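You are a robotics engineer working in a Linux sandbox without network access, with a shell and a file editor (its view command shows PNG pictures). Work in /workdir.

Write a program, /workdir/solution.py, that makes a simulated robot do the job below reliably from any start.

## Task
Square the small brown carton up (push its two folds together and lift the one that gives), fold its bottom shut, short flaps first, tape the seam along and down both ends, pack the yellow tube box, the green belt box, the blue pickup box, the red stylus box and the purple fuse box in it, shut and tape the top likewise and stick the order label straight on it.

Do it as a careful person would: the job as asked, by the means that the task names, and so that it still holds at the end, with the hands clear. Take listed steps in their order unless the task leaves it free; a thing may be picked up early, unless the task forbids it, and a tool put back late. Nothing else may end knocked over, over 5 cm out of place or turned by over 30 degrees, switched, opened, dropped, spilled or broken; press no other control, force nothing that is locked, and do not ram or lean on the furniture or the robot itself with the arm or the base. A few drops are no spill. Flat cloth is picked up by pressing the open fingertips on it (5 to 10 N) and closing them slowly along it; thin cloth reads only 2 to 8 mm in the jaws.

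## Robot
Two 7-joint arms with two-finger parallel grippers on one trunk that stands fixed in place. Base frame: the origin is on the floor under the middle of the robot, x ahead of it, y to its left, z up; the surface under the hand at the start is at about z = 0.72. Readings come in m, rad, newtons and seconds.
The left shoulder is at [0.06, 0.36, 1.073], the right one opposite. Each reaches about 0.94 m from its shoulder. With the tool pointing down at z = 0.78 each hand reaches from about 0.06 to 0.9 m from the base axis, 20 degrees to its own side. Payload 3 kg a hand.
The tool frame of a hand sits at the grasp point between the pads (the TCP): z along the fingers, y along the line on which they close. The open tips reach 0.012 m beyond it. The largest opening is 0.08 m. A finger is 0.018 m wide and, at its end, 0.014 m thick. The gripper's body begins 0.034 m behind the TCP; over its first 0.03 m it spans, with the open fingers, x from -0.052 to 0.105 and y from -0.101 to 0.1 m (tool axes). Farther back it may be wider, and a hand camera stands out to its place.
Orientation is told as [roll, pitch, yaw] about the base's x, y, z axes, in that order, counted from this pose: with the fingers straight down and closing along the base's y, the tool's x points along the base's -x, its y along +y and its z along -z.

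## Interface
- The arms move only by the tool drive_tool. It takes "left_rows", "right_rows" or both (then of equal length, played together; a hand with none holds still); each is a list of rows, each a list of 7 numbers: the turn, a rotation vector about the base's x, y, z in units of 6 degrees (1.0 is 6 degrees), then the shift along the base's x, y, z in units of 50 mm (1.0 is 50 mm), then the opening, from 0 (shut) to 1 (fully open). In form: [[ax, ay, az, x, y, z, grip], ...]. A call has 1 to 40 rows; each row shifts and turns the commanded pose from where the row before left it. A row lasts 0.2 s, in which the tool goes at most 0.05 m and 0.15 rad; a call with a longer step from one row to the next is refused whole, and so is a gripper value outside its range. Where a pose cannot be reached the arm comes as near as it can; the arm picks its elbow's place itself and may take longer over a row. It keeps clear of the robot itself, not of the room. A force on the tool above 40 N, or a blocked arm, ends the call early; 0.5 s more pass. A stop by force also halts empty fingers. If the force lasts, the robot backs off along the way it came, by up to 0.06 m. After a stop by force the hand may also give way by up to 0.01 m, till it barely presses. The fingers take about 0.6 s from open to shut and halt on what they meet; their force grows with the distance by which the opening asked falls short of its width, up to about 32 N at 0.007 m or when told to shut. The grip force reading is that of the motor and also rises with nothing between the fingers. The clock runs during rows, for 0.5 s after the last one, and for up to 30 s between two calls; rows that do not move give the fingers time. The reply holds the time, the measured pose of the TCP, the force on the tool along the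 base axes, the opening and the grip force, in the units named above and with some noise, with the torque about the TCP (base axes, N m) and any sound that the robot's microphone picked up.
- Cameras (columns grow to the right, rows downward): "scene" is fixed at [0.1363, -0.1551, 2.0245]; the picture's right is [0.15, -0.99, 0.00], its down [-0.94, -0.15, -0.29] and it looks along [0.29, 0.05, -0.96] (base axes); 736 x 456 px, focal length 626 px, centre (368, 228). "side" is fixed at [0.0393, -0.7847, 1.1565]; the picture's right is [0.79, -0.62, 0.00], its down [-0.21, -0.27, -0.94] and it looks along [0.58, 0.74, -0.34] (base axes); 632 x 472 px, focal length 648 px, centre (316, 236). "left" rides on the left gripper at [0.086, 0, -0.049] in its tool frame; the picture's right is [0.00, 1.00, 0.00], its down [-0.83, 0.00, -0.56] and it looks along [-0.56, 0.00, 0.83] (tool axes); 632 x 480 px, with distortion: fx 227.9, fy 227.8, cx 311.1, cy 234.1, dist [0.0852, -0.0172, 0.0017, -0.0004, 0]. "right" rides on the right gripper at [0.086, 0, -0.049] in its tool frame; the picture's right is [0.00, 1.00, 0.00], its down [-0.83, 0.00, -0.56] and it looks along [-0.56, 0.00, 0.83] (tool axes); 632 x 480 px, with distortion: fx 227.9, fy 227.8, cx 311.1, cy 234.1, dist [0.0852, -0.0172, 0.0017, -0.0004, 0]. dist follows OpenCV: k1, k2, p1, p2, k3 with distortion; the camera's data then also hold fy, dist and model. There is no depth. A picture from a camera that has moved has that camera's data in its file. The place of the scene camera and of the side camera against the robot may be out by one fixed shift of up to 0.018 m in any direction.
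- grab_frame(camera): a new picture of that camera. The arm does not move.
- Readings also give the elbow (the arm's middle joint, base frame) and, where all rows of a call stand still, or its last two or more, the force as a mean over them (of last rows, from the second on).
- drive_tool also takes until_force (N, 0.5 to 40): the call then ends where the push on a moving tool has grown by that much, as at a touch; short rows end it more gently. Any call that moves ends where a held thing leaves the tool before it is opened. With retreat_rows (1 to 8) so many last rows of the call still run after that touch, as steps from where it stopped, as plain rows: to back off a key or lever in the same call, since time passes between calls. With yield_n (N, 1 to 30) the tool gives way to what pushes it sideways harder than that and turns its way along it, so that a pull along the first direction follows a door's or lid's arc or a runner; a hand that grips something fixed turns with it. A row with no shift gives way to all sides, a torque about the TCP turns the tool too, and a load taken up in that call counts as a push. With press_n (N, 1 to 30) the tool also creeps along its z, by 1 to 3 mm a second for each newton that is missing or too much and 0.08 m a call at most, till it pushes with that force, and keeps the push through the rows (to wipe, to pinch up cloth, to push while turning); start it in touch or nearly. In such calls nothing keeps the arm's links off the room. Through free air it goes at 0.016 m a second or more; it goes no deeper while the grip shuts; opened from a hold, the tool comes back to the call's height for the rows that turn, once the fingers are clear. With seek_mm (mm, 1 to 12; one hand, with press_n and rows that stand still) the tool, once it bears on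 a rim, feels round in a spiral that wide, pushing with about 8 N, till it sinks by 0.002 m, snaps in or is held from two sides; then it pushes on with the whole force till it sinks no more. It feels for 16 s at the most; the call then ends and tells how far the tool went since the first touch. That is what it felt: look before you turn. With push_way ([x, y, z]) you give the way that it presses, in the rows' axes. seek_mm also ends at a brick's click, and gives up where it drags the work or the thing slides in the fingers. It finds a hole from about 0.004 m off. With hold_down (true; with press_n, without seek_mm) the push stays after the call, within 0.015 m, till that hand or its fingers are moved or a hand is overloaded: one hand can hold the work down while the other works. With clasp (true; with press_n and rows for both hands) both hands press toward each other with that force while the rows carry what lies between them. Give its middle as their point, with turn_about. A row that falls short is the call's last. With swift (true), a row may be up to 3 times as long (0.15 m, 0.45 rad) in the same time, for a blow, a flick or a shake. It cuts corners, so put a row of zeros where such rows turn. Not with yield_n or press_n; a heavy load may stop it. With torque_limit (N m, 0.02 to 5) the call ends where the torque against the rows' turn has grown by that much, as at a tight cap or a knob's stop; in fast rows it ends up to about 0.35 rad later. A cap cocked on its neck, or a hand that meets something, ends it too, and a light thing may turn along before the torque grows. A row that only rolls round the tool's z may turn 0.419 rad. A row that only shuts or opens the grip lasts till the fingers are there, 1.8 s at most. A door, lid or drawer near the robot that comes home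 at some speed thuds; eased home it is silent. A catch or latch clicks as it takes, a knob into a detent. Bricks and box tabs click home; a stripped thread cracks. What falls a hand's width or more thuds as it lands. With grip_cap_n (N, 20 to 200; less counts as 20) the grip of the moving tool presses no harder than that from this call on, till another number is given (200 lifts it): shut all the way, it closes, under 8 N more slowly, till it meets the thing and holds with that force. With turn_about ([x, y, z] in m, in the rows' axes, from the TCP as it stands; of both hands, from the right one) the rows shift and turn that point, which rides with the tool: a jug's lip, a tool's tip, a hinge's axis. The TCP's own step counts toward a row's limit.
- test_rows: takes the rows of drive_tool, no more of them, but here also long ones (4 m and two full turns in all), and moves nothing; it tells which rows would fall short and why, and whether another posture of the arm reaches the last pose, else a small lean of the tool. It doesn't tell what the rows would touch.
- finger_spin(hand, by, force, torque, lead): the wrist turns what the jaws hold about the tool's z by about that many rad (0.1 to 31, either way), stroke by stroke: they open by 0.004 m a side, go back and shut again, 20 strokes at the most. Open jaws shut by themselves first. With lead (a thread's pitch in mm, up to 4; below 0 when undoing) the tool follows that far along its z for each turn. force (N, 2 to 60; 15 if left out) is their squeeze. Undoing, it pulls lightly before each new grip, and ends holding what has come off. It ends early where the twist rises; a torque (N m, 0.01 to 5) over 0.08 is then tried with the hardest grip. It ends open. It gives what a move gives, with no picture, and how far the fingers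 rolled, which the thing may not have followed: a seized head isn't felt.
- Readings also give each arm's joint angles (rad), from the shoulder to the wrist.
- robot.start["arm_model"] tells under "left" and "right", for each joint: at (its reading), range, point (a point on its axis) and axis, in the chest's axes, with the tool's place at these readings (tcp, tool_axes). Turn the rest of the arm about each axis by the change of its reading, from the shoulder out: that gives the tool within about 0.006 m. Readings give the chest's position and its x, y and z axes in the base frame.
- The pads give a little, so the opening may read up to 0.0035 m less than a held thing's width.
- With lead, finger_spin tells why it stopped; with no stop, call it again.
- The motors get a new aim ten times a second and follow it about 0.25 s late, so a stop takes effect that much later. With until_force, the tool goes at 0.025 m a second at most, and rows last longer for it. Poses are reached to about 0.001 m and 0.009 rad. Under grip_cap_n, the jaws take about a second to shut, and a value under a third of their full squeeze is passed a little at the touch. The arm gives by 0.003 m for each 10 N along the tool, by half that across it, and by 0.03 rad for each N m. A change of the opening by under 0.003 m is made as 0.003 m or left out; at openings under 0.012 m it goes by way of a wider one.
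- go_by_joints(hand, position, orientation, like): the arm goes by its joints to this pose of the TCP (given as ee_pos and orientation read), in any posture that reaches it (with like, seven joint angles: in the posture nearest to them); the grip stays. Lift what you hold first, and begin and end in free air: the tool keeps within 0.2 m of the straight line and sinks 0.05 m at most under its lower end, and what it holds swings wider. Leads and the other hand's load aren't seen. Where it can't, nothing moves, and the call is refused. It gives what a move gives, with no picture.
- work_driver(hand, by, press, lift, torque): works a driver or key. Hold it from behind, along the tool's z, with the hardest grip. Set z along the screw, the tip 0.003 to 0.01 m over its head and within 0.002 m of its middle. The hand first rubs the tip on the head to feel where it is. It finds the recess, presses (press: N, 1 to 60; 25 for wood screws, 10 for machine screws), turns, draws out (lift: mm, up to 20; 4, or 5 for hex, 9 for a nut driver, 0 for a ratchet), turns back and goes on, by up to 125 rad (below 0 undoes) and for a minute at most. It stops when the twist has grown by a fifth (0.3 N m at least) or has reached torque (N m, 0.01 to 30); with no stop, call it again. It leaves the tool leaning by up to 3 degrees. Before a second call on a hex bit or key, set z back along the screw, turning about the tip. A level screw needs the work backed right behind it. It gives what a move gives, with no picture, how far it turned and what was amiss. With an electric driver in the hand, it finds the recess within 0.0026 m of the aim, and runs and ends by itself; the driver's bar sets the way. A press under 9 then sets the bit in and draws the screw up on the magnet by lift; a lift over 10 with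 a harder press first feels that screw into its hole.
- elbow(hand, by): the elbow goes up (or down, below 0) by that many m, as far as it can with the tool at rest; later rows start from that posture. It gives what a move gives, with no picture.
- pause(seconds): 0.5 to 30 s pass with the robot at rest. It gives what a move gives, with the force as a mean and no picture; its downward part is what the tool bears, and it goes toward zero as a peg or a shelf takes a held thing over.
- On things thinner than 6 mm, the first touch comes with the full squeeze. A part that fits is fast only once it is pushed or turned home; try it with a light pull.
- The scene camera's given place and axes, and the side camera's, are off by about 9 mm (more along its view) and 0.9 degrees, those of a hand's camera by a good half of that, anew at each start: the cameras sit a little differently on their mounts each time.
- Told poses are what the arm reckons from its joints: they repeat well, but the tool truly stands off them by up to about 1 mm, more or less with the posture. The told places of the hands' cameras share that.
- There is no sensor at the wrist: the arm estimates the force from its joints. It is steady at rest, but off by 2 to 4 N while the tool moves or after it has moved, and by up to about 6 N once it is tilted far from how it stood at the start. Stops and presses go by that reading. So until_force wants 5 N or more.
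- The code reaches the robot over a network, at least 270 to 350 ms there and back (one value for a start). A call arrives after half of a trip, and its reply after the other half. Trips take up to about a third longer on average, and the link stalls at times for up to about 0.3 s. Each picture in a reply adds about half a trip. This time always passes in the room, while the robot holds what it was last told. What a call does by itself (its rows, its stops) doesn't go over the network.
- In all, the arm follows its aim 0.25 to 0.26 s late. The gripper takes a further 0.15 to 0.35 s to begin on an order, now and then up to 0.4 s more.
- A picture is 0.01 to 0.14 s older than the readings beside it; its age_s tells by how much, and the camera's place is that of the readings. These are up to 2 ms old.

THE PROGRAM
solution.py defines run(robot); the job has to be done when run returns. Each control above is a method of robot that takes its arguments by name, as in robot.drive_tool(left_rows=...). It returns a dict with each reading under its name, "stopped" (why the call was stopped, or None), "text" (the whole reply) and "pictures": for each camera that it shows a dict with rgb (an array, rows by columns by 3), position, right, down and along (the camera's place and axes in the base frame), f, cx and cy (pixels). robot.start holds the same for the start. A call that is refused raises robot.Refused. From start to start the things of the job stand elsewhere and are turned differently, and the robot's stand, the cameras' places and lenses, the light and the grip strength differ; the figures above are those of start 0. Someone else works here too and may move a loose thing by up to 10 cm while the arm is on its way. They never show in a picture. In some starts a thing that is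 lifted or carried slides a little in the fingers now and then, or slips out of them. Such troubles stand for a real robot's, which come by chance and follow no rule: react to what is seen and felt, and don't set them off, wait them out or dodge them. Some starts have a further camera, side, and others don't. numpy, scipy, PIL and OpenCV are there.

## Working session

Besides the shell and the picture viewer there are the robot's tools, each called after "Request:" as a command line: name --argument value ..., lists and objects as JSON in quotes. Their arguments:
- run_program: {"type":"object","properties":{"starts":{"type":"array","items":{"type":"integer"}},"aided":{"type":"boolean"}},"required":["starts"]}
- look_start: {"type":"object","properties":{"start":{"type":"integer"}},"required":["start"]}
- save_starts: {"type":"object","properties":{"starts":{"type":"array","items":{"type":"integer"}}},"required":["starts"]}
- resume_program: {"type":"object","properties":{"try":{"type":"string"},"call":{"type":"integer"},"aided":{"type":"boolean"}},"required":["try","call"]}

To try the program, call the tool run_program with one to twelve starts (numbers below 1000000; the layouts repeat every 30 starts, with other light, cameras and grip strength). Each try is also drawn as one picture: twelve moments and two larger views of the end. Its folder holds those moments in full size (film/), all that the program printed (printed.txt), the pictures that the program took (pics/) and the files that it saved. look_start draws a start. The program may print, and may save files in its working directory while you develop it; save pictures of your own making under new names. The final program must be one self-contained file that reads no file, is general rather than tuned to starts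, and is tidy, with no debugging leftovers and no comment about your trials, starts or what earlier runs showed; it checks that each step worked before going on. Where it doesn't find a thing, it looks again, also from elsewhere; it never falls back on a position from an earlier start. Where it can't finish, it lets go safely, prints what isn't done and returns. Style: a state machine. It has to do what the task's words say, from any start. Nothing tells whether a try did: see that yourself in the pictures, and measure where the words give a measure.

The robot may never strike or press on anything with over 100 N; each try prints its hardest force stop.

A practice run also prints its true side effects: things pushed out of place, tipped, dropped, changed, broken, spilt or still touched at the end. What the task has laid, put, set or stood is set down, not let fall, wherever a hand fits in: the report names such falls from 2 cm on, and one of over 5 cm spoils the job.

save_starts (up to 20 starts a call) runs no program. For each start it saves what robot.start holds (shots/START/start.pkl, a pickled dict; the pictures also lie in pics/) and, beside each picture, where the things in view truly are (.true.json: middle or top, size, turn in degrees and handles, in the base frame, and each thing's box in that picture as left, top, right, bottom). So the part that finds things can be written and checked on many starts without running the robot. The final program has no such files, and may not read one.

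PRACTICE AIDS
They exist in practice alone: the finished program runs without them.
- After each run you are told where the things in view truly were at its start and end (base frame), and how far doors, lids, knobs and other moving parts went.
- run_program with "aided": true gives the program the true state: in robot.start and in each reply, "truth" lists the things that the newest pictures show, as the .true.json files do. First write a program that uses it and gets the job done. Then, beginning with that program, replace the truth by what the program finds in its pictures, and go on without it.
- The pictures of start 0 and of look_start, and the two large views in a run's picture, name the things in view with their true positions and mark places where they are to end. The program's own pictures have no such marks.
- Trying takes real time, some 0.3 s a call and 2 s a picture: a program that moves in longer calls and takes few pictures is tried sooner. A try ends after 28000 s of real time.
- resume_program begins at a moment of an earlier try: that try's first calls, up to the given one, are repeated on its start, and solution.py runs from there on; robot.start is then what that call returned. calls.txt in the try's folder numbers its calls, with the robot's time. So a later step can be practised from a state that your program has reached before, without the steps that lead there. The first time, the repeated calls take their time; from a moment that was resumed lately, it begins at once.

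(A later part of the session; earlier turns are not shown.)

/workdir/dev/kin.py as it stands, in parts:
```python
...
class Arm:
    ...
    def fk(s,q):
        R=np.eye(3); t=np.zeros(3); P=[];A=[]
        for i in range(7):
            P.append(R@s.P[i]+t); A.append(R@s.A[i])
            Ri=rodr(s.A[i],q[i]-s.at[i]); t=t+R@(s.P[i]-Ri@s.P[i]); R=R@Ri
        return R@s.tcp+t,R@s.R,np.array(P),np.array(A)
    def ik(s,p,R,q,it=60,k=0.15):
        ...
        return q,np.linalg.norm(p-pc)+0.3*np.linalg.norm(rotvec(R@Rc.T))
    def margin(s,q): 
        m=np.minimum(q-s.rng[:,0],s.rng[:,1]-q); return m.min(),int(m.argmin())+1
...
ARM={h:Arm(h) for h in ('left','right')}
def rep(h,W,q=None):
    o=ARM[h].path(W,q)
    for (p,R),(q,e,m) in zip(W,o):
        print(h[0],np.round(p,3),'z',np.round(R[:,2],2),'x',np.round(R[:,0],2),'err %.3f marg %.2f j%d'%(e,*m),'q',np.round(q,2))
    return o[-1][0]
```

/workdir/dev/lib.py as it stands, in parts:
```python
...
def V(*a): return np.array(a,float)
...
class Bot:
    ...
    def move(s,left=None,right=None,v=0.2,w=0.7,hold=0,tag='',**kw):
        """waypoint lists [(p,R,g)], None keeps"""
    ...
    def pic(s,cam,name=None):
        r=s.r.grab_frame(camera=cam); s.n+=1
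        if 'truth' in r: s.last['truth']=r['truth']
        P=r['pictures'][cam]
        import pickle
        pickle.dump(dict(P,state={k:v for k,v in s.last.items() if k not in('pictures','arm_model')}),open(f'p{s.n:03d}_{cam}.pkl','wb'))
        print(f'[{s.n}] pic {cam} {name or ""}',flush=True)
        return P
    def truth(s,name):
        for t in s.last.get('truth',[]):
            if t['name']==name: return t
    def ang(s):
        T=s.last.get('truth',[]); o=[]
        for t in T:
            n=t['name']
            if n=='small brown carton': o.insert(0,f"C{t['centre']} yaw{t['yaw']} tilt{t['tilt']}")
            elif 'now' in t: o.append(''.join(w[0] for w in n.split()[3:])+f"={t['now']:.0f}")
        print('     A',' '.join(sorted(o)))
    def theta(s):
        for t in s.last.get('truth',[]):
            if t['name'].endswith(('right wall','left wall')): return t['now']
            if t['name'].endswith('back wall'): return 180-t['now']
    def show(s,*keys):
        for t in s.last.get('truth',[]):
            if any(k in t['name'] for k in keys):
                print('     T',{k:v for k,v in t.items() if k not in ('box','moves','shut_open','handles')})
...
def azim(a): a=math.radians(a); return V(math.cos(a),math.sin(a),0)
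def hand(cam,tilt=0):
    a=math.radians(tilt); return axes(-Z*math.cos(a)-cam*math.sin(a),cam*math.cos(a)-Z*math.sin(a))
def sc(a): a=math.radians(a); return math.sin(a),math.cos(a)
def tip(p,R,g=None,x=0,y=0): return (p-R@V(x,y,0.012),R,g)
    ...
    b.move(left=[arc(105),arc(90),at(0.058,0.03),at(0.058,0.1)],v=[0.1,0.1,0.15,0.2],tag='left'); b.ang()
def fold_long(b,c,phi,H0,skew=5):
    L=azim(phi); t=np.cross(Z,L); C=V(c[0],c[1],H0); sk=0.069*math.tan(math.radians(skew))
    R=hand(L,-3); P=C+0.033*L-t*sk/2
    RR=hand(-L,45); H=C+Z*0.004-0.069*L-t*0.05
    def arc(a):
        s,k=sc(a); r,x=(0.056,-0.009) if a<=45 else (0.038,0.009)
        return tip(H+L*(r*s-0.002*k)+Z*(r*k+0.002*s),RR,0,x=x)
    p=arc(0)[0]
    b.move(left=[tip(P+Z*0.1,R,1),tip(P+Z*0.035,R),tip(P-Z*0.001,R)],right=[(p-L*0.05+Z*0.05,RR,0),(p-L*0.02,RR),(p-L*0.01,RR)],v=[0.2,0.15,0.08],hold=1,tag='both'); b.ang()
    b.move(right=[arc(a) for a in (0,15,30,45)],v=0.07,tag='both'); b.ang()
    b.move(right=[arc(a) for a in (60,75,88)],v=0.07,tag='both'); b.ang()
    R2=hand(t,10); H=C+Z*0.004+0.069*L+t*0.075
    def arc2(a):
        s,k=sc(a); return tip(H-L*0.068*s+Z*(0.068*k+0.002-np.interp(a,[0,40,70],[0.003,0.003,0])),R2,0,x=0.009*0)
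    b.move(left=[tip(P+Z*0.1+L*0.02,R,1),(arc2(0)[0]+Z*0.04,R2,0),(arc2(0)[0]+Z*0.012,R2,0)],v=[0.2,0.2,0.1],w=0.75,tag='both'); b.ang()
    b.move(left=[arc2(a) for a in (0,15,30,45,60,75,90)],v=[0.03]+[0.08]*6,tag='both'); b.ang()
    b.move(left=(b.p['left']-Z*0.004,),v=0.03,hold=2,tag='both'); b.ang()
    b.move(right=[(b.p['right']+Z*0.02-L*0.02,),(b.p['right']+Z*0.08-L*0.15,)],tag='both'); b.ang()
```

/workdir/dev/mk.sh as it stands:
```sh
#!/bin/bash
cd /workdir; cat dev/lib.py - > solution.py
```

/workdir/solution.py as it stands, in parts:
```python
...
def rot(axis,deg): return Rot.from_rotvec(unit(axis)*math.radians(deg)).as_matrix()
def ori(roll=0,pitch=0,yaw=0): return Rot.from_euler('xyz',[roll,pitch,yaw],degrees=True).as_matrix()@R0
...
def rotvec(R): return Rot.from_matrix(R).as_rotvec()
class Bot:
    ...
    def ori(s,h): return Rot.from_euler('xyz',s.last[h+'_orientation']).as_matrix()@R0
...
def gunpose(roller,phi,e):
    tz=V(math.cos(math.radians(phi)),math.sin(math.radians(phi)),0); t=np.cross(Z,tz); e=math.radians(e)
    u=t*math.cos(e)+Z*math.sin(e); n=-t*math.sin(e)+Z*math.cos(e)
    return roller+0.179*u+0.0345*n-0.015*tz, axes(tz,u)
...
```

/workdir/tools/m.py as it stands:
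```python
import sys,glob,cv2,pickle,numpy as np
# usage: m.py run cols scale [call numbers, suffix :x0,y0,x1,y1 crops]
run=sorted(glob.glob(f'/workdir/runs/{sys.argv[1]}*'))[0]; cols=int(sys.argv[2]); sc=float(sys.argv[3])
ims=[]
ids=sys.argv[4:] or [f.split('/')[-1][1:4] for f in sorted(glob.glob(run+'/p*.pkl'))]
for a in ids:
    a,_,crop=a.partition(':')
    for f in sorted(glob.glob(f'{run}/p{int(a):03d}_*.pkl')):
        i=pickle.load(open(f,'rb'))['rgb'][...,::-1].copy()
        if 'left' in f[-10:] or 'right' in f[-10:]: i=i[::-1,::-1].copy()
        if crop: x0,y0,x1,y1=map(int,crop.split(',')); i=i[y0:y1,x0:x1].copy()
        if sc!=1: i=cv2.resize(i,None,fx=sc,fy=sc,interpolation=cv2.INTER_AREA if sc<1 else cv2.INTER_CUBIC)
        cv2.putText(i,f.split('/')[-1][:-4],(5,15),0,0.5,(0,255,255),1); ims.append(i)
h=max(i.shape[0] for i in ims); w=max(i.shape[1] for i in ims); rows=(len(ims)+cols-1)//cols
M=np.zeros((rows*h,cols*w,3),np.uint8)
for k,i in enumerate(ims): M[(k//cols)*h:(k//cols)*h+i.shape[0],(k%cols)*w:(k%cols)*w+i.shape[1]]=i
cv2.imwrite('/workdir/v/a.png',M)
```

```bash
cd /workdir; cut -c1-150 runs/028_start0/printed.txt | head -42; python3 tools/m.py 028 2 1
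```

```text
[1] left left+right rows=18 real=26.3 t=73.9 stop=None 
     l p=[0.5048, -0.1159, 0.9342] e=[ 0.8 -0.8  1.7] er=[-0.2  0.2 -0.2] F=[0.5, 0.7, 3.0] T=[-0.05, 0.21, 0.17] w=0.0032 gf=31.6
     r p=[0.4499, -0.5001, 1.0498] e=[-0.1 -0.1 -0.2] er=[ 0.1 -0.1 -0.2] F=[1.6, 2.4, 1.2] T=[-0.31, 0.07, 0.09] w=0.0 gf=21.6
     A C[0.531, -0.252, 0.842] yaw20.0 tilt90 bbf=0 btf=-0 bw=99 fbf=0 lbf=-0 lw=81 rbf=-0 rw=81
[2] left left rows=3 real=7.9 t=75.7 stop=None 
     l p=[0.5039, -0.116, 0.9331] e=[-0.1 -0.9  0.6] er=[-0.2  0.3  0.3] F=[0.22, 0.31, 0.36] T=[0.01, 0.01, 0.22] w=0.0322 gf=0.0
[3] left left rows=2 real=3.6 t=76.9 stop=None 
     l p=[0.5038, -0.1159, 1.0022] e=[-0.2 -0.8 -0.3] er=[-0.2  0.3  0.3] F=[0.3, -0.3, -0.1] T=[-0.13, -0.22, 0.16] w=0.0322 gf=0.0
     A C[0.532, -0.252, 0.841] yaw20.0 tilt90 bbf=-0 btf=-0 bw=99 fbf=0 lbf=-0 lw=81 rbf=-0 rw=81
     T {'name': 'small brown carton inside', 'top': [0.508, -0.187, 0.879], 'size': [0.188, 0.123], 'yaw': 20.0}
     T {'name': 'small brown carton back bottom flap', 'centre': [0.504, -0.116, 0.919], 'axis': [0.94, 0.35, 0.0], 'pivot': [0.504, -0.116, 0.885], '
     T {'name': 'small brown carton right bottom flap', 'centre': [0.613, -0.149, 0.915], 'axis': [0.2, -0.98, 0.0], 'pivot': [0.613, -0.149, 0.881], 
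     T {'name': 'small brown carton left bottom flap', 'centre': [0.422, -0.219, 0.915], 'axis': [-0.2, 0.98, 0.0], 'pivot': [0.422, -0.219, 0.881], '
     T {'name': 'small brown carton front bottom flap', 'centre': [0.531, -0.252, 0.919], 'axis': [-0.94, -0.35, 0.0], 'pivot': [0.532, -0.252, 0.885]
[4] left left rows=27 real=26.3 t=83.2 stop=None 
     l p=[0.5575, -0.1356, 0.8717] e=[ 0.4 -0.7  1. ] er=[-0.  0.  0.] F=[-1.07, 0.92, 3.66] T=[-0.07, -0.25, 0.33] w=0.0 gf=22.8 q=[0.464, 0.883, 0.4
     A C[0.532, -0.246, 0.842] yaw15.0 tilt90 bbf=-2 btf=-1 bw=93 fbf=0 ftf=2 rbf=121 rtf=-0 rw=87
[5] left left rows=5 real=10.3 t=85.0 stop=None 
     l p=[0.5545, -0.1357, 0.993] e=[-0.2 -0.1  0.3] er=[-0.1  0.   0. ] F=[0.8, 0.9, 0.1] T=[-0.12, 0.01, 0.17] w=0.0 gf=22.9 q=[0.464, 0.744, 0.527,
     A C[0.532, -0.245, 0.841] yaw15.0 tilt90 bbf=-2 bw=93 fbf=0 lbf=-0 lw=87 rbf=64 rtf=-0 rw=87
[6] left left rows=19 real=23.3 t=89.6 stop=None 
     l p=[0.4751, -0.1766, 0.8754] e=[ 2.4 -0.7  4.7] er=[ 0.3 -0.  -0. ] F=[3.54, 2.4, 9.01] T=[0.15, -0.11, 0.15] w=0.0 gf=22.8 q=[0.539, 0.812, 0.5
     A C[0.53, -0.244, 0.842] yaw15.0 tilt90 bbf=-1 btf=2 bw=93 fbf=0 lbf=112 ltf=-0 lw=87 rbf=70
[7] left left rows=5 real=12.5 t=91.5 stop=None 
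     l p=[0.475, -0.1761, 0.9928] e=[-0.1 -0.8  0.1] er=[-0.1  0.1  0. ] F=[-0.1, 0.3, -1.0] T=[0.03, -0.14, -0.01] w=0.0 gf=22.5 q=[0.527, 0.67, 0.56
     A C[0.529, -0.244, 0.841] yaw14.0 tilt90 bbf=-1 bw=93 fbf=0 lbf=59 ltf=-0 lw=87 rbf=64 rw=87
[8] both left+right rows=17 real=18.8 t=95.7 stop=None 
     l p=[0.5147, -0.1512, 0.893] e=[ 0.9 -0.7  1. ] er=[ 0.  -0.1 -0. ] F=[0.0, 0.2, 4.1] T=[0.01, -0.25, 0.28] w=0.0796 gf=0.1 q=[0.408, 0.719, 0.54
     r p=[0.6017, -0.2556, 0.943] e=[-0.1 -0.6 -0.1] er=[ 0.2 -0.2 -0.2] F=[1.2, 3.0, 0.1] T=[-0.15, -0.03, 0.24] w=0.0 gf=21.4 q=[0.295, 0.37, -0.349
     A C[0.527, -0.245, 0.841] yaw14.0 tilt90 bbf=-1 btf=2 bw=93 fbf=0 lbf=92 lw=87 rbf=93 rw=87
[9] both right rows=7 real=15.5 t=98.0 stop=None 
     l p=[0.5144, -0.1502, 0.8927] e=[0.6 0.3 0.7] er=[ 0.2  0.2 -0. ] F=[-1.3, 4.9, 4.2] T=[0.02, -0.24, 0.06] w=0.0797 gf=0.1 q=[0.407, 0.716, 0.541
     r p=[0.5856, -0.2114, 0.9286] e=[ 1.  -3.6  0.5] er=[ 0.1 -0.2 -0.3] F=[3.1, -1.6, 0.0] T=[-0.15, 0.0, 0.38] w=0.0 gf=21.5 q=[0.344, 0.347, -0.30
     A C[0.537, -0.225, 0.841] yaw25.0 tilt90 bbf=-1 btf=2 bw=93 fbf=12 lbf=92 lw=87 rbf=93 rw=87
[10] both right rows=3 real=10.1 t=99.5 stop=None 
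     l p=[0.514, -0.1503, 0.8926] e=[0.2 0.2 0.6] er=[-0.1 -0.   0.1] F=[-2.8, 4.8, 5.0] T=[-0.14, -0.31, 0.05] w=0.0797 gf=0.0 q=[0.405, 0.714, 0.543
     r p=[0.582, -0.1998, 0.907] e=[ 1.7 -3.7  3.8] er=[ 0.3 -0.2 -0.3] F=[4.2, -2.3, 8.1] T=[-0.16, 0.1, 0.33] w=0.0 gf=22.0 q=[0.387, 0.387, -0.325,
     A C[0.534, -0.208, 0.841] yaw29.0 tilt90 bbf=-0 bw=93 fbf=1 ftf=-6 lbf=92 lw=87 rbf=93 rw=87
[11] both left rows=16 real=15.6 t=103.5 stop=None 
     l p=[0.4259, -0.1444, 0.9761] e=[-0.1 -0.9  0.3] er=[ 0.1 -0.   0. ] F=[0.4, -0.4, 0.2] T=[0.12, 0.04, 0.23] w=0.0 gf=24.8 q=[0.632, 0.328, 0.375
     r p=[0.58, -0.1969, 0.9032] e=[-0.3 -0.8  0. ] er=[ 0.2 -0.2 -0.2] F=[0.4, 2.9, -2.9] T=[0.08, 0.05, 0.1] w=0.0 gf=21.1 q=[0.393, 0.389, -0.319, 
     A C[0.531, -0.202, 0.841] yaw29.0 tilt90 bbf=0 bw=93 fbf=0 ftf=-1 lbf=59 lw=87 rbf=64 rw=87
```

View /workdir/runs/028_start0/film.png

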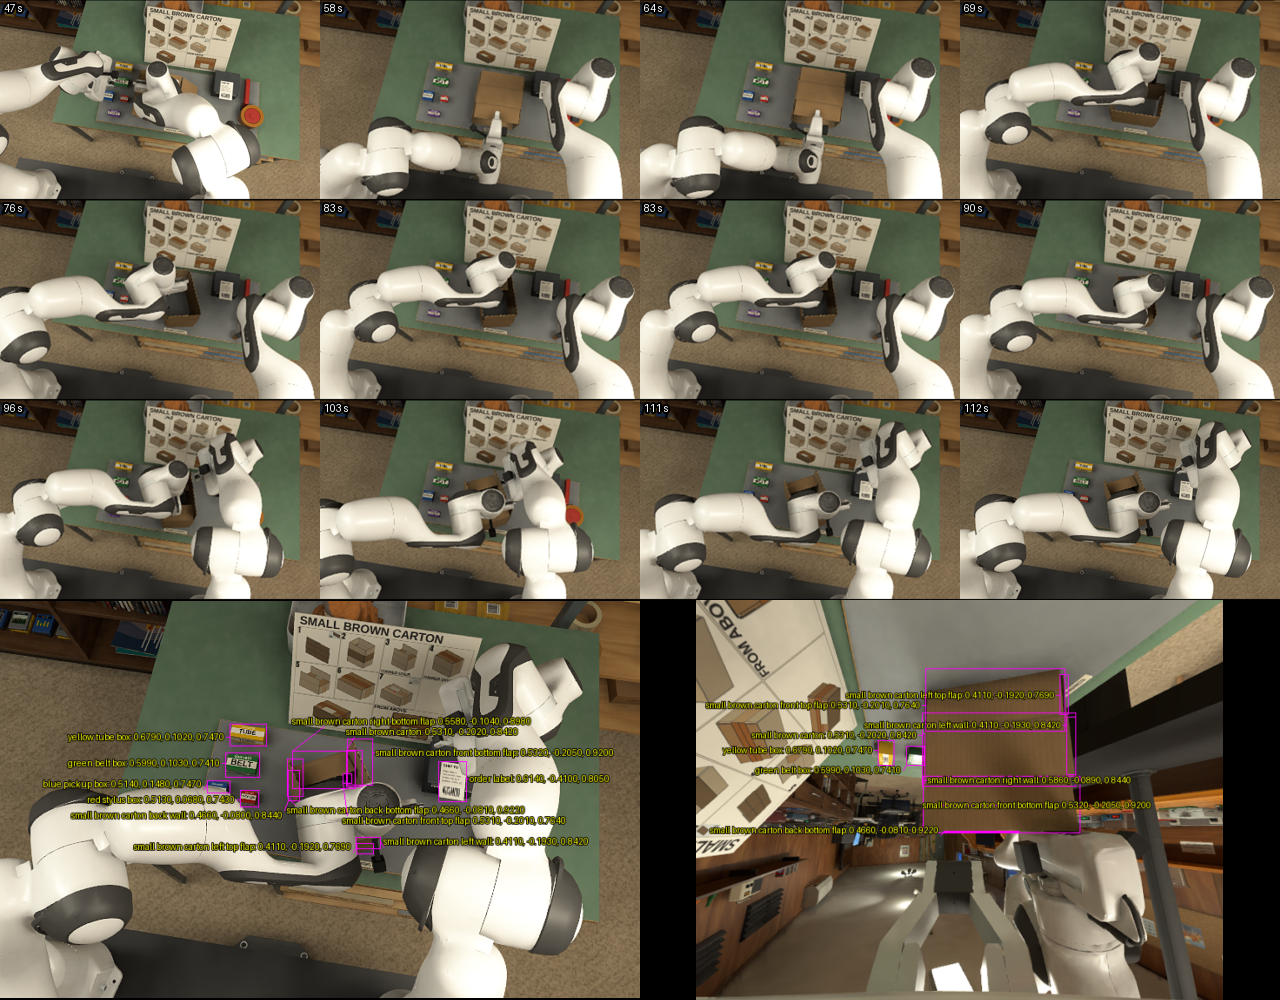

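```bash
cd /workdir; python3 - <<'E'
s=open('dev/lib.py').read()
s=s[:s.index('def fold_long')]+'''def cpose(b,near=110):
    T=b.truth('small brown carton'); phi=T['yaw']+90; L=azim(phi); t=np.cross(Z,L); th=b.theta(); sk=90-th
    c=V(*T['centre'])+0.069*L-t*0.069*math.tan(math.radians(sk)); print('     pose',np.round(c,4),phi,sk); return c,phi,sk
def fold_long(b,c,phi,H0,skew=3):
    L=azim(phi); t=np.cross(Z,L); C=V(c[0],c[1],H0); sk=math.tan(math.radians(skew))
    R=hand(L,12); P=C+0.028*(L-t*sk)
    H=C+Z*0.004-0.069*L-t*0.045
    pre=lambda a: np.interp(a,[0,20,45,70],[0.0055,0.005,0.003,0])
    def arc(a):
        s,k=sc(a); RR=hand(-L,np.interp(a,[0,45],[22,42]))
        if a<=48: return tip(H+L*0.069*s+Z*(0.069*k-pre(a)),RR,0,x=-0.002)
        return tip(H+L*(0.058*s-0.002*k)+Z*(0.058*k+0.002*s-pre(a)),RR,0,x=0.009)
    p,RR,_=arc(0)
    b.move(left=[tip(P+Z*0.1,R,1),tip(P+Z*0.035,R),tip(P+Z*0.001,R,x=0.009)],right=[(p-L*0.05+Z*0.05,RR,0),(p+Z*0.03,RR),(p+Z*0.014,RR)],v=[0.2,0.15,0.08],hold=1,tag='both'); b.ang()
    b.move(right=arc(0),v=0.03,hold=1,tag='both'); b.ang()
    for A in ((8,15),(30,45),(60,)):
        b.move(right=[arc(a) for a in A],v=0.07,tag='both'); b.ang()
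    b.move(left=[tip(P+Z*0.04+L*0.005,R,1),tip(P+Z*0.1+L*0.03,R,1)],tag='both'); b.ang()
    b.move(right=[arc(a) for a in (75,88)],v=0.07,tag='both'); b.ang()
    R2=hand(t,10); H=C+Z*0.004+0.069*L+t*0.075
    def arc2(a):
        s,k=sc(a); return tip(H-L*0.069*s+Z*(0.069*k+0.002*s-pre(a)),R2,0,x=0.009)
    b.move(left=[(arc2(0)[0]+Z*0.04,R2,0),(arc2(0)[0]+Z*0.014,R2,0)],v=[0.2,0.1],w=0.75,tag='both'); b.ang()
    b.move(left=[arc2(a) for a in (0,8,15,30,45)],v=[0.03]+[0.08]*4,tag='both'); b.ang()
    b.move(left=[arc2(a) for a in (60,75,90)],v=0.08,tag='both'); b.ang()
    b.move(left=(b.p['left']-Z*0.004,),v=0.03,hold=2,tag='both'); b.ang()
    b.move(right=[(b.p['right']+Z*0.02-L*0.02,),(b.p['right']+Z*0.08-L*0.15,)],tag='both'); b.ang()
'''
open('dev/lib.py','w').write(s)
E
dev/mk.sh <<'E'
def run(robot):
    b=Bot(robot); b.g['left']=0; b.g['right']=0
    c,phi,sk=cpose(b)
    fold_long(b,c,phi,0.881,sk); b.pic('side'); b.pic('left'); b.show('inside','bottom')
E
sed -n 32,36p runs/028_start0/calls.txt
```

```text
32 85.0 s drive_tool
33 89.6 s drive_tool
34 91.5 s drive_tool
35 95.7 s drive_tool
36 98.0 s drive_tool
```

Request:
resume_program --try "runs/028_start0" --call 34 --aided true

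```text
start 0: the program ran to its end; ended at 116 s after 14 calls; force stops 0; side effects: sc carton back bottom is still touched; sc carton front bottom is still touched; picture: runs/029_start0/film.png
truly, at the start (base frame, m): small brown carton middle [0.528, -0.084, 0.732], turned -90.0 degrees; yellow tube box middle [0.679, 0.102, 0.747], turned -90.0 degrees; small brown carton inside top [0.491, -0.084, 0.801], turned -90.0 degrees; green belt box middle [0.599, 0.103, 0.741], turned -90.0 degrees; blue pickup box middle [0.514, 0.148, 0.747], turned -90.0 degrees; red stylus box middle [0.513, 0.068, 0.743], turned -90.0 degrees; purple fuse box middle [0.434, 0.104, 0.741], turned -90.0 degrees; order label middle [0.614, -0.41, 0.805], turned -90.0 degrees; small brown carton back wall middle [0.527, -0.219, 0.74], turned to 178.0 degrees (shut 90.0, open 0.0); small brown carton back top flap middle [0.604, -0.22, 0.74], turned to 0.0 degrees (shut 90.0, open 0.0); small brown carton right wall middle [0.527, -0.252, 0.734], turned to 2.0 degrees (shut 90.0, open 0.0); small brown carton right top flap middle [0.6, -0.252, 0.734], turned to -0.0 degrees (shut 90.0, open 0.0); packing job board middle [0.552, -0.202, 0.725], turned -90.0 degrees; small brown carton back bottom flap middle [0.449, -0.219, 0.74], turned to 0.0 degrees (shut 90.0, open 0.0); small brown carton right bottom flap middle [0.453, -0.251, 0.734], turned to -0.0 degrees (shut 90.0, open 0.0); label feeder middle [0.652, -0.41, 0.767], turned -90.0 degrees
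truly, at the end (base frame, m): small brown carton middle [0.528, -0.245, 0.841], turned 14.0 degrees; yellow tube box middle [0.679, 0.102, 0.747], turned -90.0 degrees; small brown carton inside top [0.512, -0.178, 0.879], turned 14.0 degrees; green belt box middle [0.599, 0.103, 0.741], turned -90.0 degrees; blue pickup box middle [0.514, 0.148, 0.747], turned -90.0 degrees; red stylus box middle [0.513, 0.068, 0.743], turned -90.0 degrees; purple fuse box middle [0.434, 0.104, 0.741], turned -90.0 degrees; order label middle [0.614, -0.41, 0.805], turned -90.0 degrees; small brown carton left bottom flap middle [0.449, -0.194, 0.881], turned to 89.7 degrees (shut 90.0, open 0.0); small brown carton left wall middle [0.415, -0.201, 0.841], turned to 87.5 degrees (shut 90.0, open 0.0); small brown carton front bottom flap middle [0.52, -0.212, 0.885], turned to 90.0 degrees (shut 90.0, open 0.0); small brown carton back bottom flap middle [0.509, -0.142, 0.885], turned to 90.0 degrees (shut 90.0, open 0.0); small brown carton back wall middle [0.5, -0.109, 0.841], turned to 92.5 degrees (shut 90.0, open 0.0); small brown carton right bottom flap middle [0.579, -0.16, 0.881], turned to 89.7 degrees (shut 90.0, open 0.0); small brown carton left top flap middle [0.415, -0.201, 0.768], turned to -0.0 degrees (shut 90.0, open 0.0); small brown carton front top flap middle [0.528, -0.245, 0.764], turned to 0.3 degrees (shut 90.0, open 0.0)
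truly, parts that move: small brown carton back wall turns from 90 (shut) to 0 (open) degrees: 178 at the start, 92.1 to 178 on the way, 92.5 at the end; small brown carton back top flap turns from 90 (shut) to 0 (open) degrees: 0 at the start, -1 to 1.8 on the way, 0.5 at the end; small brown carton right wall turns from 90 (shut) to 0 (open) degrees: 2 at the start, 2 to 87.9 on the way, 87.5 at the end; small brown carton right top flap turns from 90 (shut) to 0 (open) degrees: -0 at the start, -0 to -0 on the way, -0 at the end; small brown carton back bottom flap turns from 90 (shut) to 0 (open) degrees: 0 at the start, -1.5 to 90 on the way, 90 at the end; small brown carton right bottom flap turns from 90 (shut) to 0 (open) degrees: -0 at the start, -0 to 120.7 on the way, 89.7 at the end; small brown carton left bottom flap turns from 90 (shut) to 0 (open) degrees: -0 at the start, -0 to 112.5 on the way, 89.7 at the end; small brown carton front bottom flap turns from 90 (shut) to 0 (open) degrees: 0.4 at the start, -0.2 to 90 on the way, 90 at the end
1] yaw14.0 tilt90 bbf=-1 bw=92 fbf=87 lbf=90 lw=88 rbf=89 rtf=-0 rw=88
[9] both left rows=9 real=14.8 t=109.8 stop=None 
     l p=[0.4448, -0.1737, 0.9484] e=[ 0.4 -0.5  2.8] er=[-0.3  0.1  0.2] F=[0.3, 0.0, 6.1] T=[0.02, 0.26, -0.02] w=0.0 gf=24.8
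     r p=[0.5624, -0.1784, 0.9053] e=[ 0.3 -0.9  1.3] er=[-0.1 -0.2  0.1] F=[-0.6, 2.0, 3.5] T=[-0.17, -0.04, 0.15] w=0.0 gf=21.2
     A C[0.529, -0.246, 0.841] yaw14.0 tilt90 bbf=44 bw=93 fbf=87 lbf=90 lw=87 rbf=89 rtf=-0 rw=87
[10] both left rows=6 real=12.4 t=111.9 stop=None 
     l p=[0.4494, -0.1939, 0.9029] e=[ 0.1 -1.1  2.5] er=[-0.4 -0.   0.1] F=[0.7, -0.9, 5.8] T=[0.05, -0.12, 0.19] w=0.0 gf=25.3
     r p=[0.5619, -0.1777, 0.9045] e=[-0.2 -0.2  0.5] er=[-0.  -0.1  0.3] F=[1.2, 2.1, -0.2] T=[0.0, -0.04, 0.14] w=0.0 gf=21.6
     A C[0.528, -0.245, 0.841] yaw14.0 tilt90 bbf=88 bw=92 fbf=88 lbf=90 ltf=-0 lw=88 rbf=90 rw=88
[11] both left rows=3 real=9.2 t=113.3 stop=None 
     l p=[0.4495, -0.1941, 0.9001] e=[ 0.2 -1.3  3.7] er=[-0.1  0.1  0.2] F=[1.29, -0.24, 7.33] T=[-0.16, -0.05, 0.16] w=0.0 gf=24.7
     r p=[0.5618, -0.1777, 0.9042] e=[-0.3 -0.2  0.2] er=[-0.  -0.2  0.2] F=[0.9, 1.68, -1.22] T=[-0.01, -0.03, 0.15] w=0.0 gf=21.8
     A C[0.528, -0.245, 0.841] yaw14.0 tilt90 bbf=90 bw=92 fbf=90 lbf=90 ltf=-0 lw=88 rbf=90 rw=88
[12] both right rows=5 real=12.6 t=115.2 stop=None 
     l p=[0.4495, -0.1941, 0.8999] e=[ 0.2 -1.3  3.5] er=[-0.2  0.   0.2] F=[1.2, 1.4, 8.3] T=[-0.21, -0.07, 0.15] w=0.0 gf=25.2
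     r p=[0.5982, -0.3231, 0.9839] e=[-0.2 -0.1 -0.1] er=[-0.  -0.2  0.2] F=[-0.1, 2.7, -1.1] T=[-0.1, -0.05, 0.13] w=0.0 gf=21.7
     A C[0.528, -0.245, 0.841] yaw14.0 tilt90 bbf=90 bw=92 fbf=90 ftf=0 lbf=90 ltf=-0 lw=88 rbf=90
[13] pic side 
[14] pic left 
     T {'name': 'small brown carton inside', 'top': [0.512, -0.178, 0.879], 'size': [0.188, 0.123], 'yaw': 14.0}
     T {'name': 'small brown carton left bottom flap', 'centre': [0.449, -0.194, 0.881], 'axis': [-0.2, 0.98, 0.0], 'pivot': [0.415, -0.201, 0.881], 'now': 89.7}
     T {'name': 'small brown carton front bottom flap', 'centre': [0.52, -0.212, 0.885], 'axis': [-0.97, -0.24, 0.0], 'pivot': [0.528, -0.245, 0.885], 'now': 90.0}
     T {'name': 'small brown carton back bottom flap', 'centre': [0.509, -0.142, 0.885], 'axis': [0.97, 0.24, 0.0], 'pivot': [0.5, -0.109, 0.885], 'now': 90.0}
     T {'name': 'small brown carton right bottom flap', 'centre': [0.579, -0.16, 0.881], 'axis': [0.2, -0.98, 0.0], 'pivot': [0.613, -0.153, 0.881], 'now': 89.7}
```

```bash
cd /workdir; cut -c1-150 runs/029_start0/printed.txt | head -33; python3 tools/m.py 029 2 1; tail -3 runs/029_start0/calls.txt
```

```text
     pose [ 0.5155 -0.1763  0.841 ] 104.0 2.700000000000003
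[1] both left+right rows=15 real=13.2 t=95.3 stop=None 
     l p=[0.5114, -0.1549, 0.8966] e=[-0.1 -0.   1. ] er=[ 0.2  0.2 -0.1] F=[0.0, 2.1, 2.7] T=[0.08, -0.1, 0.33] w=0.0796 gf=0.0
     r p=[0.5773, -0.2383, 0.9734] e=[-0.1  0.2  0.5] er=[ 0.1 -0.1  0.1] F=[2.1, 3.2, -1.3] T=[-0.31, 0.1, 0.17] w=0.0 gf=21.4
     A C[0.529, -0.248, 0.841] yaw14.0 tilt90 bbf=-1 btf=-0 bw=92 fbf=0 lbf=90 lw=88 rbf=90 rw=88
[2] both right rows=4 real=9.4 t=97.0 stop=None 
     l p=[0.5115, -0.155, 0.8971] e=[ 0.  -0.1  1.5] er=[ 0.   0.2 -0.1] F=[1.3, 1.0, 2.7] T=[0.03, -0.09, 0.28] w=0.0797 gf=0.0
     r p=[0.5777, -0.2387, 0.9658] e=[ 0.3 -0.2  6.9] er=[ 0.2 -0.2  0.2] F=[-3.0, 1.6, 15.5] T=[-0.25, 0.17, 0.26] w=0.0 gf=22.0
     A C[0.53, -0.248, 0.841] yaw14.0 tilt90 bbf=-1 btf=-0 bw=92 fbf=-0 lbf=89 lw=88 rbf=90 rw=88
[3] both right rows=2 real=6.4 t=98.2 stop=None 
     l p=[0.5113, -0.1547, 0.8968] e=[-0.2  0.2  1.2] er=[ 0.2  0.2 -0.1] F=[0.1, 2.5, 2.6] T=[0.01, -0.12, 0.28] w=0.0797 gf=0.1
     r p=[0.5743, -0.2244, 0.9642] e=[ 1.  -2.1  8.1] er=[-0.1 -0.3  0.3] F=[-3.6, 0.4, 14.8] T=[-0.16, -0.01, 0.2] w=0.0 gf=21.6
     A C[0.53, -0.247, 0.841] yaw14.0 tilt90 bbf=-1 btf=0 bw=92 fbf=13 lbf=90 lw=88 rbf=90 rw=88
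[4] both right rows=4 real=8.9 t=99.8 stop=None 
     l p=[0.5111, -0.1549, 0.8968] e=[-0.4 -0.   1.2] er=[ 0.2  0.2 -0.1] F=[-1.9, 1.6, 2.4] T=[0.07, -0.15, 0.28] w=0.0796 gf=0.1
     r p=[0.5673, -0.1951, 0.9411] e=[ 1.  -0.9  2.7] er=[ 0.  -0.3  0.1] F=[-1.1, 1.4, 5.4] T=[0.09, -0.27, 0.05] w=0.0 gf=21.9
     A C[0.53, -0.247, 0.841] yaw14.0 tilt90 bbf=-1 btf=0 bw=92 fbf=48 lbf=90 lw=88 rbf=90 rw=88
[5] both right rows=1 real=7.2 t=100.9 stop=None 
     l p=[0.5112, -0.1548, 0.8969] e=[-0.3  0.1  1.3] er=[ 0.2  0.2 -0.1] F=[-2.3, 1.4, 2.1] T=[0.08, -0.15, 0.27] w=0.0797 gf=0.1
     r p=[0.5653, -0.1874, 0.9315] e=[ 1.1 -1.5  2. ] er=[-0.2 -0.3  0.1] F=[1.2, 0.5, 4.3] T=[-0.1, 0.0, 0.2] w=0.0 gf=22.2
     A C[0.529, -0.247, 0.841] yaw14.0 tilt90 bbf=-1 btf=0 bw=92 fbf=60 lbf=89 lw=88 rbf=90 rw=88
[6] both left rows=3 real=8.8 t=102.3 stop=None 
     l p=[0.5022, -0.117, 0.9924] e=[ 0.1  0.2 -0.3] er=[ 0.3 -0.  -0.1] F=[-0.1, -0.2, -0.6] T=[0.01, 0.05, 0.12] w=0.0797 gf=0.1
     r p=[0.5645, -0.1868, 0.9315] e=[ 0.3 -0.9  2. ] er=[-0.1 -0.2  0.1] F=[1.7, 0.9, 5.1] T=[-0.08, -0.14, 0.21] w=0.0 gf=22.1
     A C[0.529, -0.246, 0.841] yaw14.0 tilt90 bbf=-1 bw=92 fbf=60 lbf=89 lw=88 rbf=86 rtf=-0 rw=88
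[7] both right rows=3 real=9.0 t=103.8 stop=None 
     l p=[0.5019, -0.1172, 0.9928] e=[-0.2  0.   0.1] er=[ 0.4 -0.  -0.1] F=[-1.1, -0.7, -0.8] T=[0.1, -0.05, 0.2] w=0.0797 gf=0.1
     r p=[0.5623, -0.1782, 0.9056] e=[ 0.2 -0.7  1.6] er=[-0.1 -0.2  0.1] F=[-1.3, 0.7, 3.9] T=[-0.1, -0.06, 0.21] w=0.0 gf=21.5
     A C[0.528, -0.246, 0.841] yaw14.0 tilt90 bbf=-1 bw=93 fbf=86 ftf=1 lbf=90 rbf=89 rtf=-0 rw=87
[8] both left rows=13 real=19.1 t=107.2 stop=None 
     l p=[0.4329, -0.1261, 0.9761] e=[ 0.3 -0.3  0.2] er=[-0.2  0.   0.2] F=[0.2, -0.2, 1.2] T=[-0.07, 0.01, 0.29] w=0.0 gf=26.0
     r p=[0.5623, -0.1781, 0.9053] e=[ 0.2 -0.6  1.3] er=[-0.1 -0.2  0.1] F=[-1.1, 2.1, 3.9] T=[-0.07, -0.09, 0.17] w=0.0 gf=21.5
     A C[0.528, -0.246, 0.841] yaw14.0 tilt90 bbf=-1 bw=92 fbf=87 lbf=90 lw=88 rbf=89 rtf=-0 rw=88
46 115.2 s drive_tool
47 115.5 s grab_frame
48 116.0 s grab_frame
```

View /workdir/v/a.png

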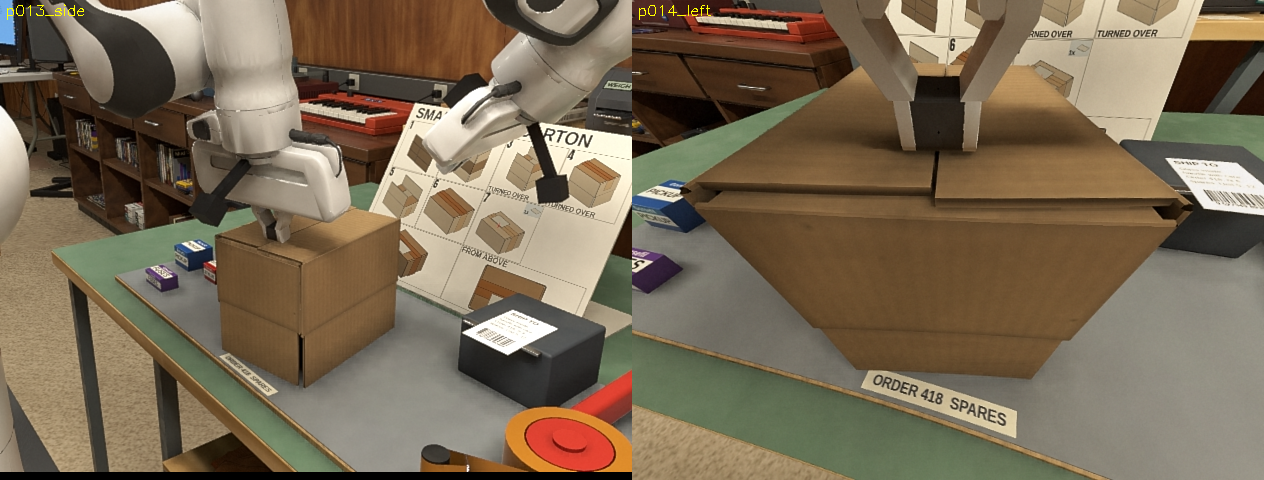

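```bash
cd /workdir; python3 - <<'E'
s=open('dev/kin.py').read()
a=s.index('    def ik('); b=s.index('    def margin')
s=s[:a]+'''    def ik(s,p,R,q,it=60,k=0.06):
        q=np.array(q,float); mid=s.rng.mean(1); half=(s.rng[:,1]-s.rng[:,0])/2
        for n in range(it):
            pc,Rc,P,A=s.fk(q); e=np.r_[p-pc,0.3*rotvec(R@Rc.T)]
            J=np.vstack([np.cross(A,pc-P).T,0.3*A.T])
            Ji=J.T@np.linalg.inv(J@J.T+4e-4*np.eye(6))
            u=(q-mid)/half; g=-(u**7)*4-0.1*u
            N=np.linalg.svd(J)[2][-1]
            dq=Ji@e+N*np.clip((N@g)*k,-0.03,0.03)*(n<it-4)
            dq*=min(1,0.15/(np.abs(dq).max()+1e-9))
            q=np.clip(q+dq,s.rng[:,0],s.rng[:,1])
        pc,Rc,P,A=s.fk(q)
        return q,np.linalg.norm(p-pc)+0.3*np.linalg.norm(rotvec(R@Rc.T))
'''+s[b:]
open('dev/kin.py','w').write(s)
E
cat > /tmp/t.py <<'E'
from body import *
phi=104; c=V(0.5145,-0.177,0.887); L=azim(phi); t=np.cross(Z,L)
print(ARM['right'].rng)
for flip in (0,1):
  F=rot(Z,180*flip)
  W=[(V(0.59,-0.521,0.95),ori(yaw=90*(1-flip))),(V(0.59,-0.521,0.774),ori(yaw=179.9)@F),(V(0.59,-0.521,0.95),ori(yaw=179.9)@F)]
  for s,z,e in ((-0.14,0.05,90),(-0.116,-0.05,90),(-0.116,0.012,90),(0,0.012,75),(0.116,0.012,40),(0.116,-0.055,35),(0.116,-0.055,50)):
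    p,R=gunpose(c+t*s+Z*z,phi,e); W.append((p,R@F))
  rep('right',W)
E
./k /tmp/t.py; sed -n '/^def run/,$p' runs/013_start0/solution.py
```

```text
[[-2.86234  2.86234]
 [-1.72788  1.72788]
 [-2.86234  2.86234]
 [ 0.10472  3.03687]
 [-2.86234  2.86234]
 [-0.57596  3.12414]
 [-3.64774  2.07694]]
r [ 0.59  -0.521  0.95 ] z [ 0.  0. -1.] x [-0. -1.  0.] err 0.000 marg 0.72 j4 q [-0.2   0.17 -0.1   2.18  0.02  0.79 -1.88]
r [ 0.59  -0.521  0.774] z [ 0.  0. -1.] x [ 1. -0.  0.] err 0.000 marg 0.53 j7 q [-0.7   0.6   0.37  2.16 -0.46  0.46 -3.11]
r [ 0.59  -0.521  0.95 ] z [ 0.  0. -1.] x [ 1. -0.  0.] err 0.000 marg 0.46 j7 q [-1.26  0.31  0.99  2.17 -0.36  0.83 -3.19]
r [ 0.687 -0.149  1.116] z [-0.24  0.97  0.  ] x [-0. -0.  1.] err 0.235 marg 0.00 j2 q [-0.88  1.73  1.93  1.76 -0.68  1.07 -3.65]
r [ 0.664 -0.155  1.016] z [-0.24  0.97  0.  ] x [-0. -0.  1.] err 0.262 marg 0.00 j2 q [-1.04  1.73  1.74  1.9  -0.73  0.98 -3.65]
r [ 0.664 -0.155  1.078] z [-0.24  0.97  0.  ] x [-0. -0.  1.] err 0.247 marg 0.00 j2 q [-0.99  1.73  1.83  1.88 -0.69  1.02 -3.65]
r [ 0.506 -0.195  1.081] z [-0.24  0.97  0.  ] x [-0.25 -0.06  0.97] err 0.341 marg 0.00 j2 q [-1.56  1.73  1.58  2.46 -0.78  0.93 -3.65]
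r [ 0.294 -0.247  1.04 ] z [-0.24  0.97  0.  ] x [-0.74 -0.19  0.64] err 0.691 marg 0.00 j1 q [-2.86  1.73  0.84  3.02 -0.86  1.52 -3.65]
r [ 0.283 -0.25   0.963] z [-0.24  0.97  0.  ] x [-0.79 -0.2   0.57] err 0.754 marg 0.00 j1 q [-2.86  1.73  0.7   2.97 -0.99  1.87 -3.65]
r [ 0.32  -0.241  0.991] z [-0.24  0.97  0.  ] x [-0.62 -0.16  0.77] err 0.699 marg 0.00 j1 q [-2.86  1.73  0.73  2.95 -0.93  1.77 -3.65]
r [ 0.59  -0.521  0.95 ] z [ 0.  0. -1.] x [-1.  0.  0.] err 0.000 marg 0.72 j4 q [-0.14  0.18 -0.16  2.18  0.04  0.79 -0.32]
r [ 0.59  -0.521  0.774] z [ 0.  0. -1.] x [-1.  0.  0.] err 0.000 marg 0.83 j4 q [-0.17  0.55 -0.11  2.17  0.14  0.42 -0.39]
r [ 0.59  -0.521  0.95 ] z [ 0.  0. -1.] x [-1.  0.  0.] err 0.000 marg 0.83 j4 q [-0.12  0.18 -0.18  2.18  0.04  0.79 -0.32]
r [ 0.687 -0.149  1.116] z [-0.24  0.97  0.  ] x [ 0.  0. -1.] err 0.000 marg 0.82 j4 q [-0.19  0.57  0.23  1.58  1.34  1.71 -2.13]
r [ 0.664 -0.155  1.016] z [-0.24  0.97  0.  ] x [ 0.  0. -1.] err 0.000 marg 1.08 j2 q [-0.2   0.65  0.22  1.68  1.29  1.67 -2.32]
r [ 0.664 -0.155  1.078] z [-0.24  0.97  0.  ] x [ 0.  0. -1.] err 0.000 marg 1.13 j2 q [-0.22  0.55  0.25  1.69  1.31  1.69 -2.23]
r [ 0.506 -0.195  1.081] z [-0.24  0.97  0.  ] x [ 0.25  0.06 -0.97] err 0.000 marg 0.76 j4 q [-0.34  0.13  0.23  2.27  1.29  1.78 -2.69]
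r [ 0.294 -0.247  1.04 ] z [-0.24  0.97  0.  ] x [ 0.74  0.19 -0.64] err 0.000 marg 0.11 j7 q [-0.32 -0.29 -0.06  2.87  1.02  1.87 -3.53]
r [ 0.283 -0.25   0.963] z [-0.24  0.97  0.  ] x [ 0.79  0.2  -0.57] err 0.061 marg 0.00 j7 q [-0.17 -0.02 -0.19  2.86  0.98  1.74 -3.65]
r [ 0.32  -0.241  0.991] z [-0.24  0.97  0.  ] x [ 0.62  0.16 -0.77] err 0.000 marg 0.17 j7 q [-0.13 -0.06 -0.18  2.79  1.05  1.77 -3.48]
def run(robot):
    b=Bot(robot); b.q=True
    b.move(right=[(V(0.59,-0.45,0.93),ori(yaw=90),0.5),(V(0.59,-0.521,0.87),ori(yaw=179.9),0.5),(V(0.59,-0.521,0.785),),(V(0.59,-0.521,0.774),)],v=[.2,.2,.1,.02],tag='right')
    b.move(right=[(None,None,0)],hold=4,tag='right')
    p0=V(0.55,-0.09,0.742+0.012); t=np.cross(Z,V(math.cos(2.618),math.sin(2.618),0))
    Rl=rot(X,-30)@ori(yaw=90)
    b.move(right=[(V(0.59,-0.521,0.95),),gunpose(p0+V(0,-0.1,0.08),150,55),gunpose(p0+V(0,0,0.02),150,55)],left=[(V(0.45,0.1,0.95),Rl,0),(V(0.44,-0.02,0.80),),(V(0.44,-0.02,0.762),)],tag='both')
    b.move(left=[(V(0.44,-0.02,0.74),)],v=0.015,until_force=10,tag='left')
    b.pic('side'); b.show('gun'); b.pic('right')
    b.move(right=[gunpose(p0-V(0,0,0.015),150,55)],v=0.015,until_force=6,tag='right'); b.pic('side'); b.show('gun')
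```

```bash
cd /workdir; cat >> dev/lib.py <<'E'
def gun0(roller,phi,e):
    p,R=gunpose(roller,phi,e); return p,R@rot(Z,180)
E
dev/mk.sh <<'E'
def run(robot):
    b=Bot(robot); b.g['left']=0; b.g['right']=0; b.q=True
    phi=104; c=V(0.5142,-0.177,0.887); L=azim(phi); t=np.cross(Z,L)
    G=lambda s,z,e: gun0(c+t*s+Z*z,phi,e)
    b.move(right=[(V(0.59,-0.48,0.97),ori(yaw=50),0.5),(V(0.59,-0.521,0.87),ori(),0.5),(V(0.59,-0.521,0.785),),(V(0.59,-0.521,0.774),)],v=[.2,.2,.1,.02],tag='right')
    b.move(right=[(None,None,0)],hold=4,tag='right'); b.pic('right')
    p,R=G(-0.14,0.05,90)
    b.move(right=[(V(0.59,-0.521,1.0),),(p-L*0.22,R),(p,R),G(-0.128,-0.05,90)],tag='both',hold=2); b.ang(); b.pic('right'); b.pic('side')
    b.move(right=G(-0.1125,-0.05,90),v=0.03,hold=3,tag='both'); b.ang()
    b.move(right=G(-0.1125,-0.025,90),v=0.05,hold=2,tag='both'); b.ang()
    b.move(right=G(-0.1125,-0.004,90),v=0.05,hold=2,tag='both'); b.ang()
    b.move(right=[G(-0.109,0.005,90),G(-0.1,0.009,90),G(-0.09,0.009,90)],v=0.05,hold=2,tag='both'); b.ang()
    b.move(right=G(-0.05,0.009,90),v=0.05,hold=2,tag='both'); b.ang(); b.pic('side'); b.pic('left'); b.pic('scene'); b.show('tape')
E
```

```text
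(no output)
```

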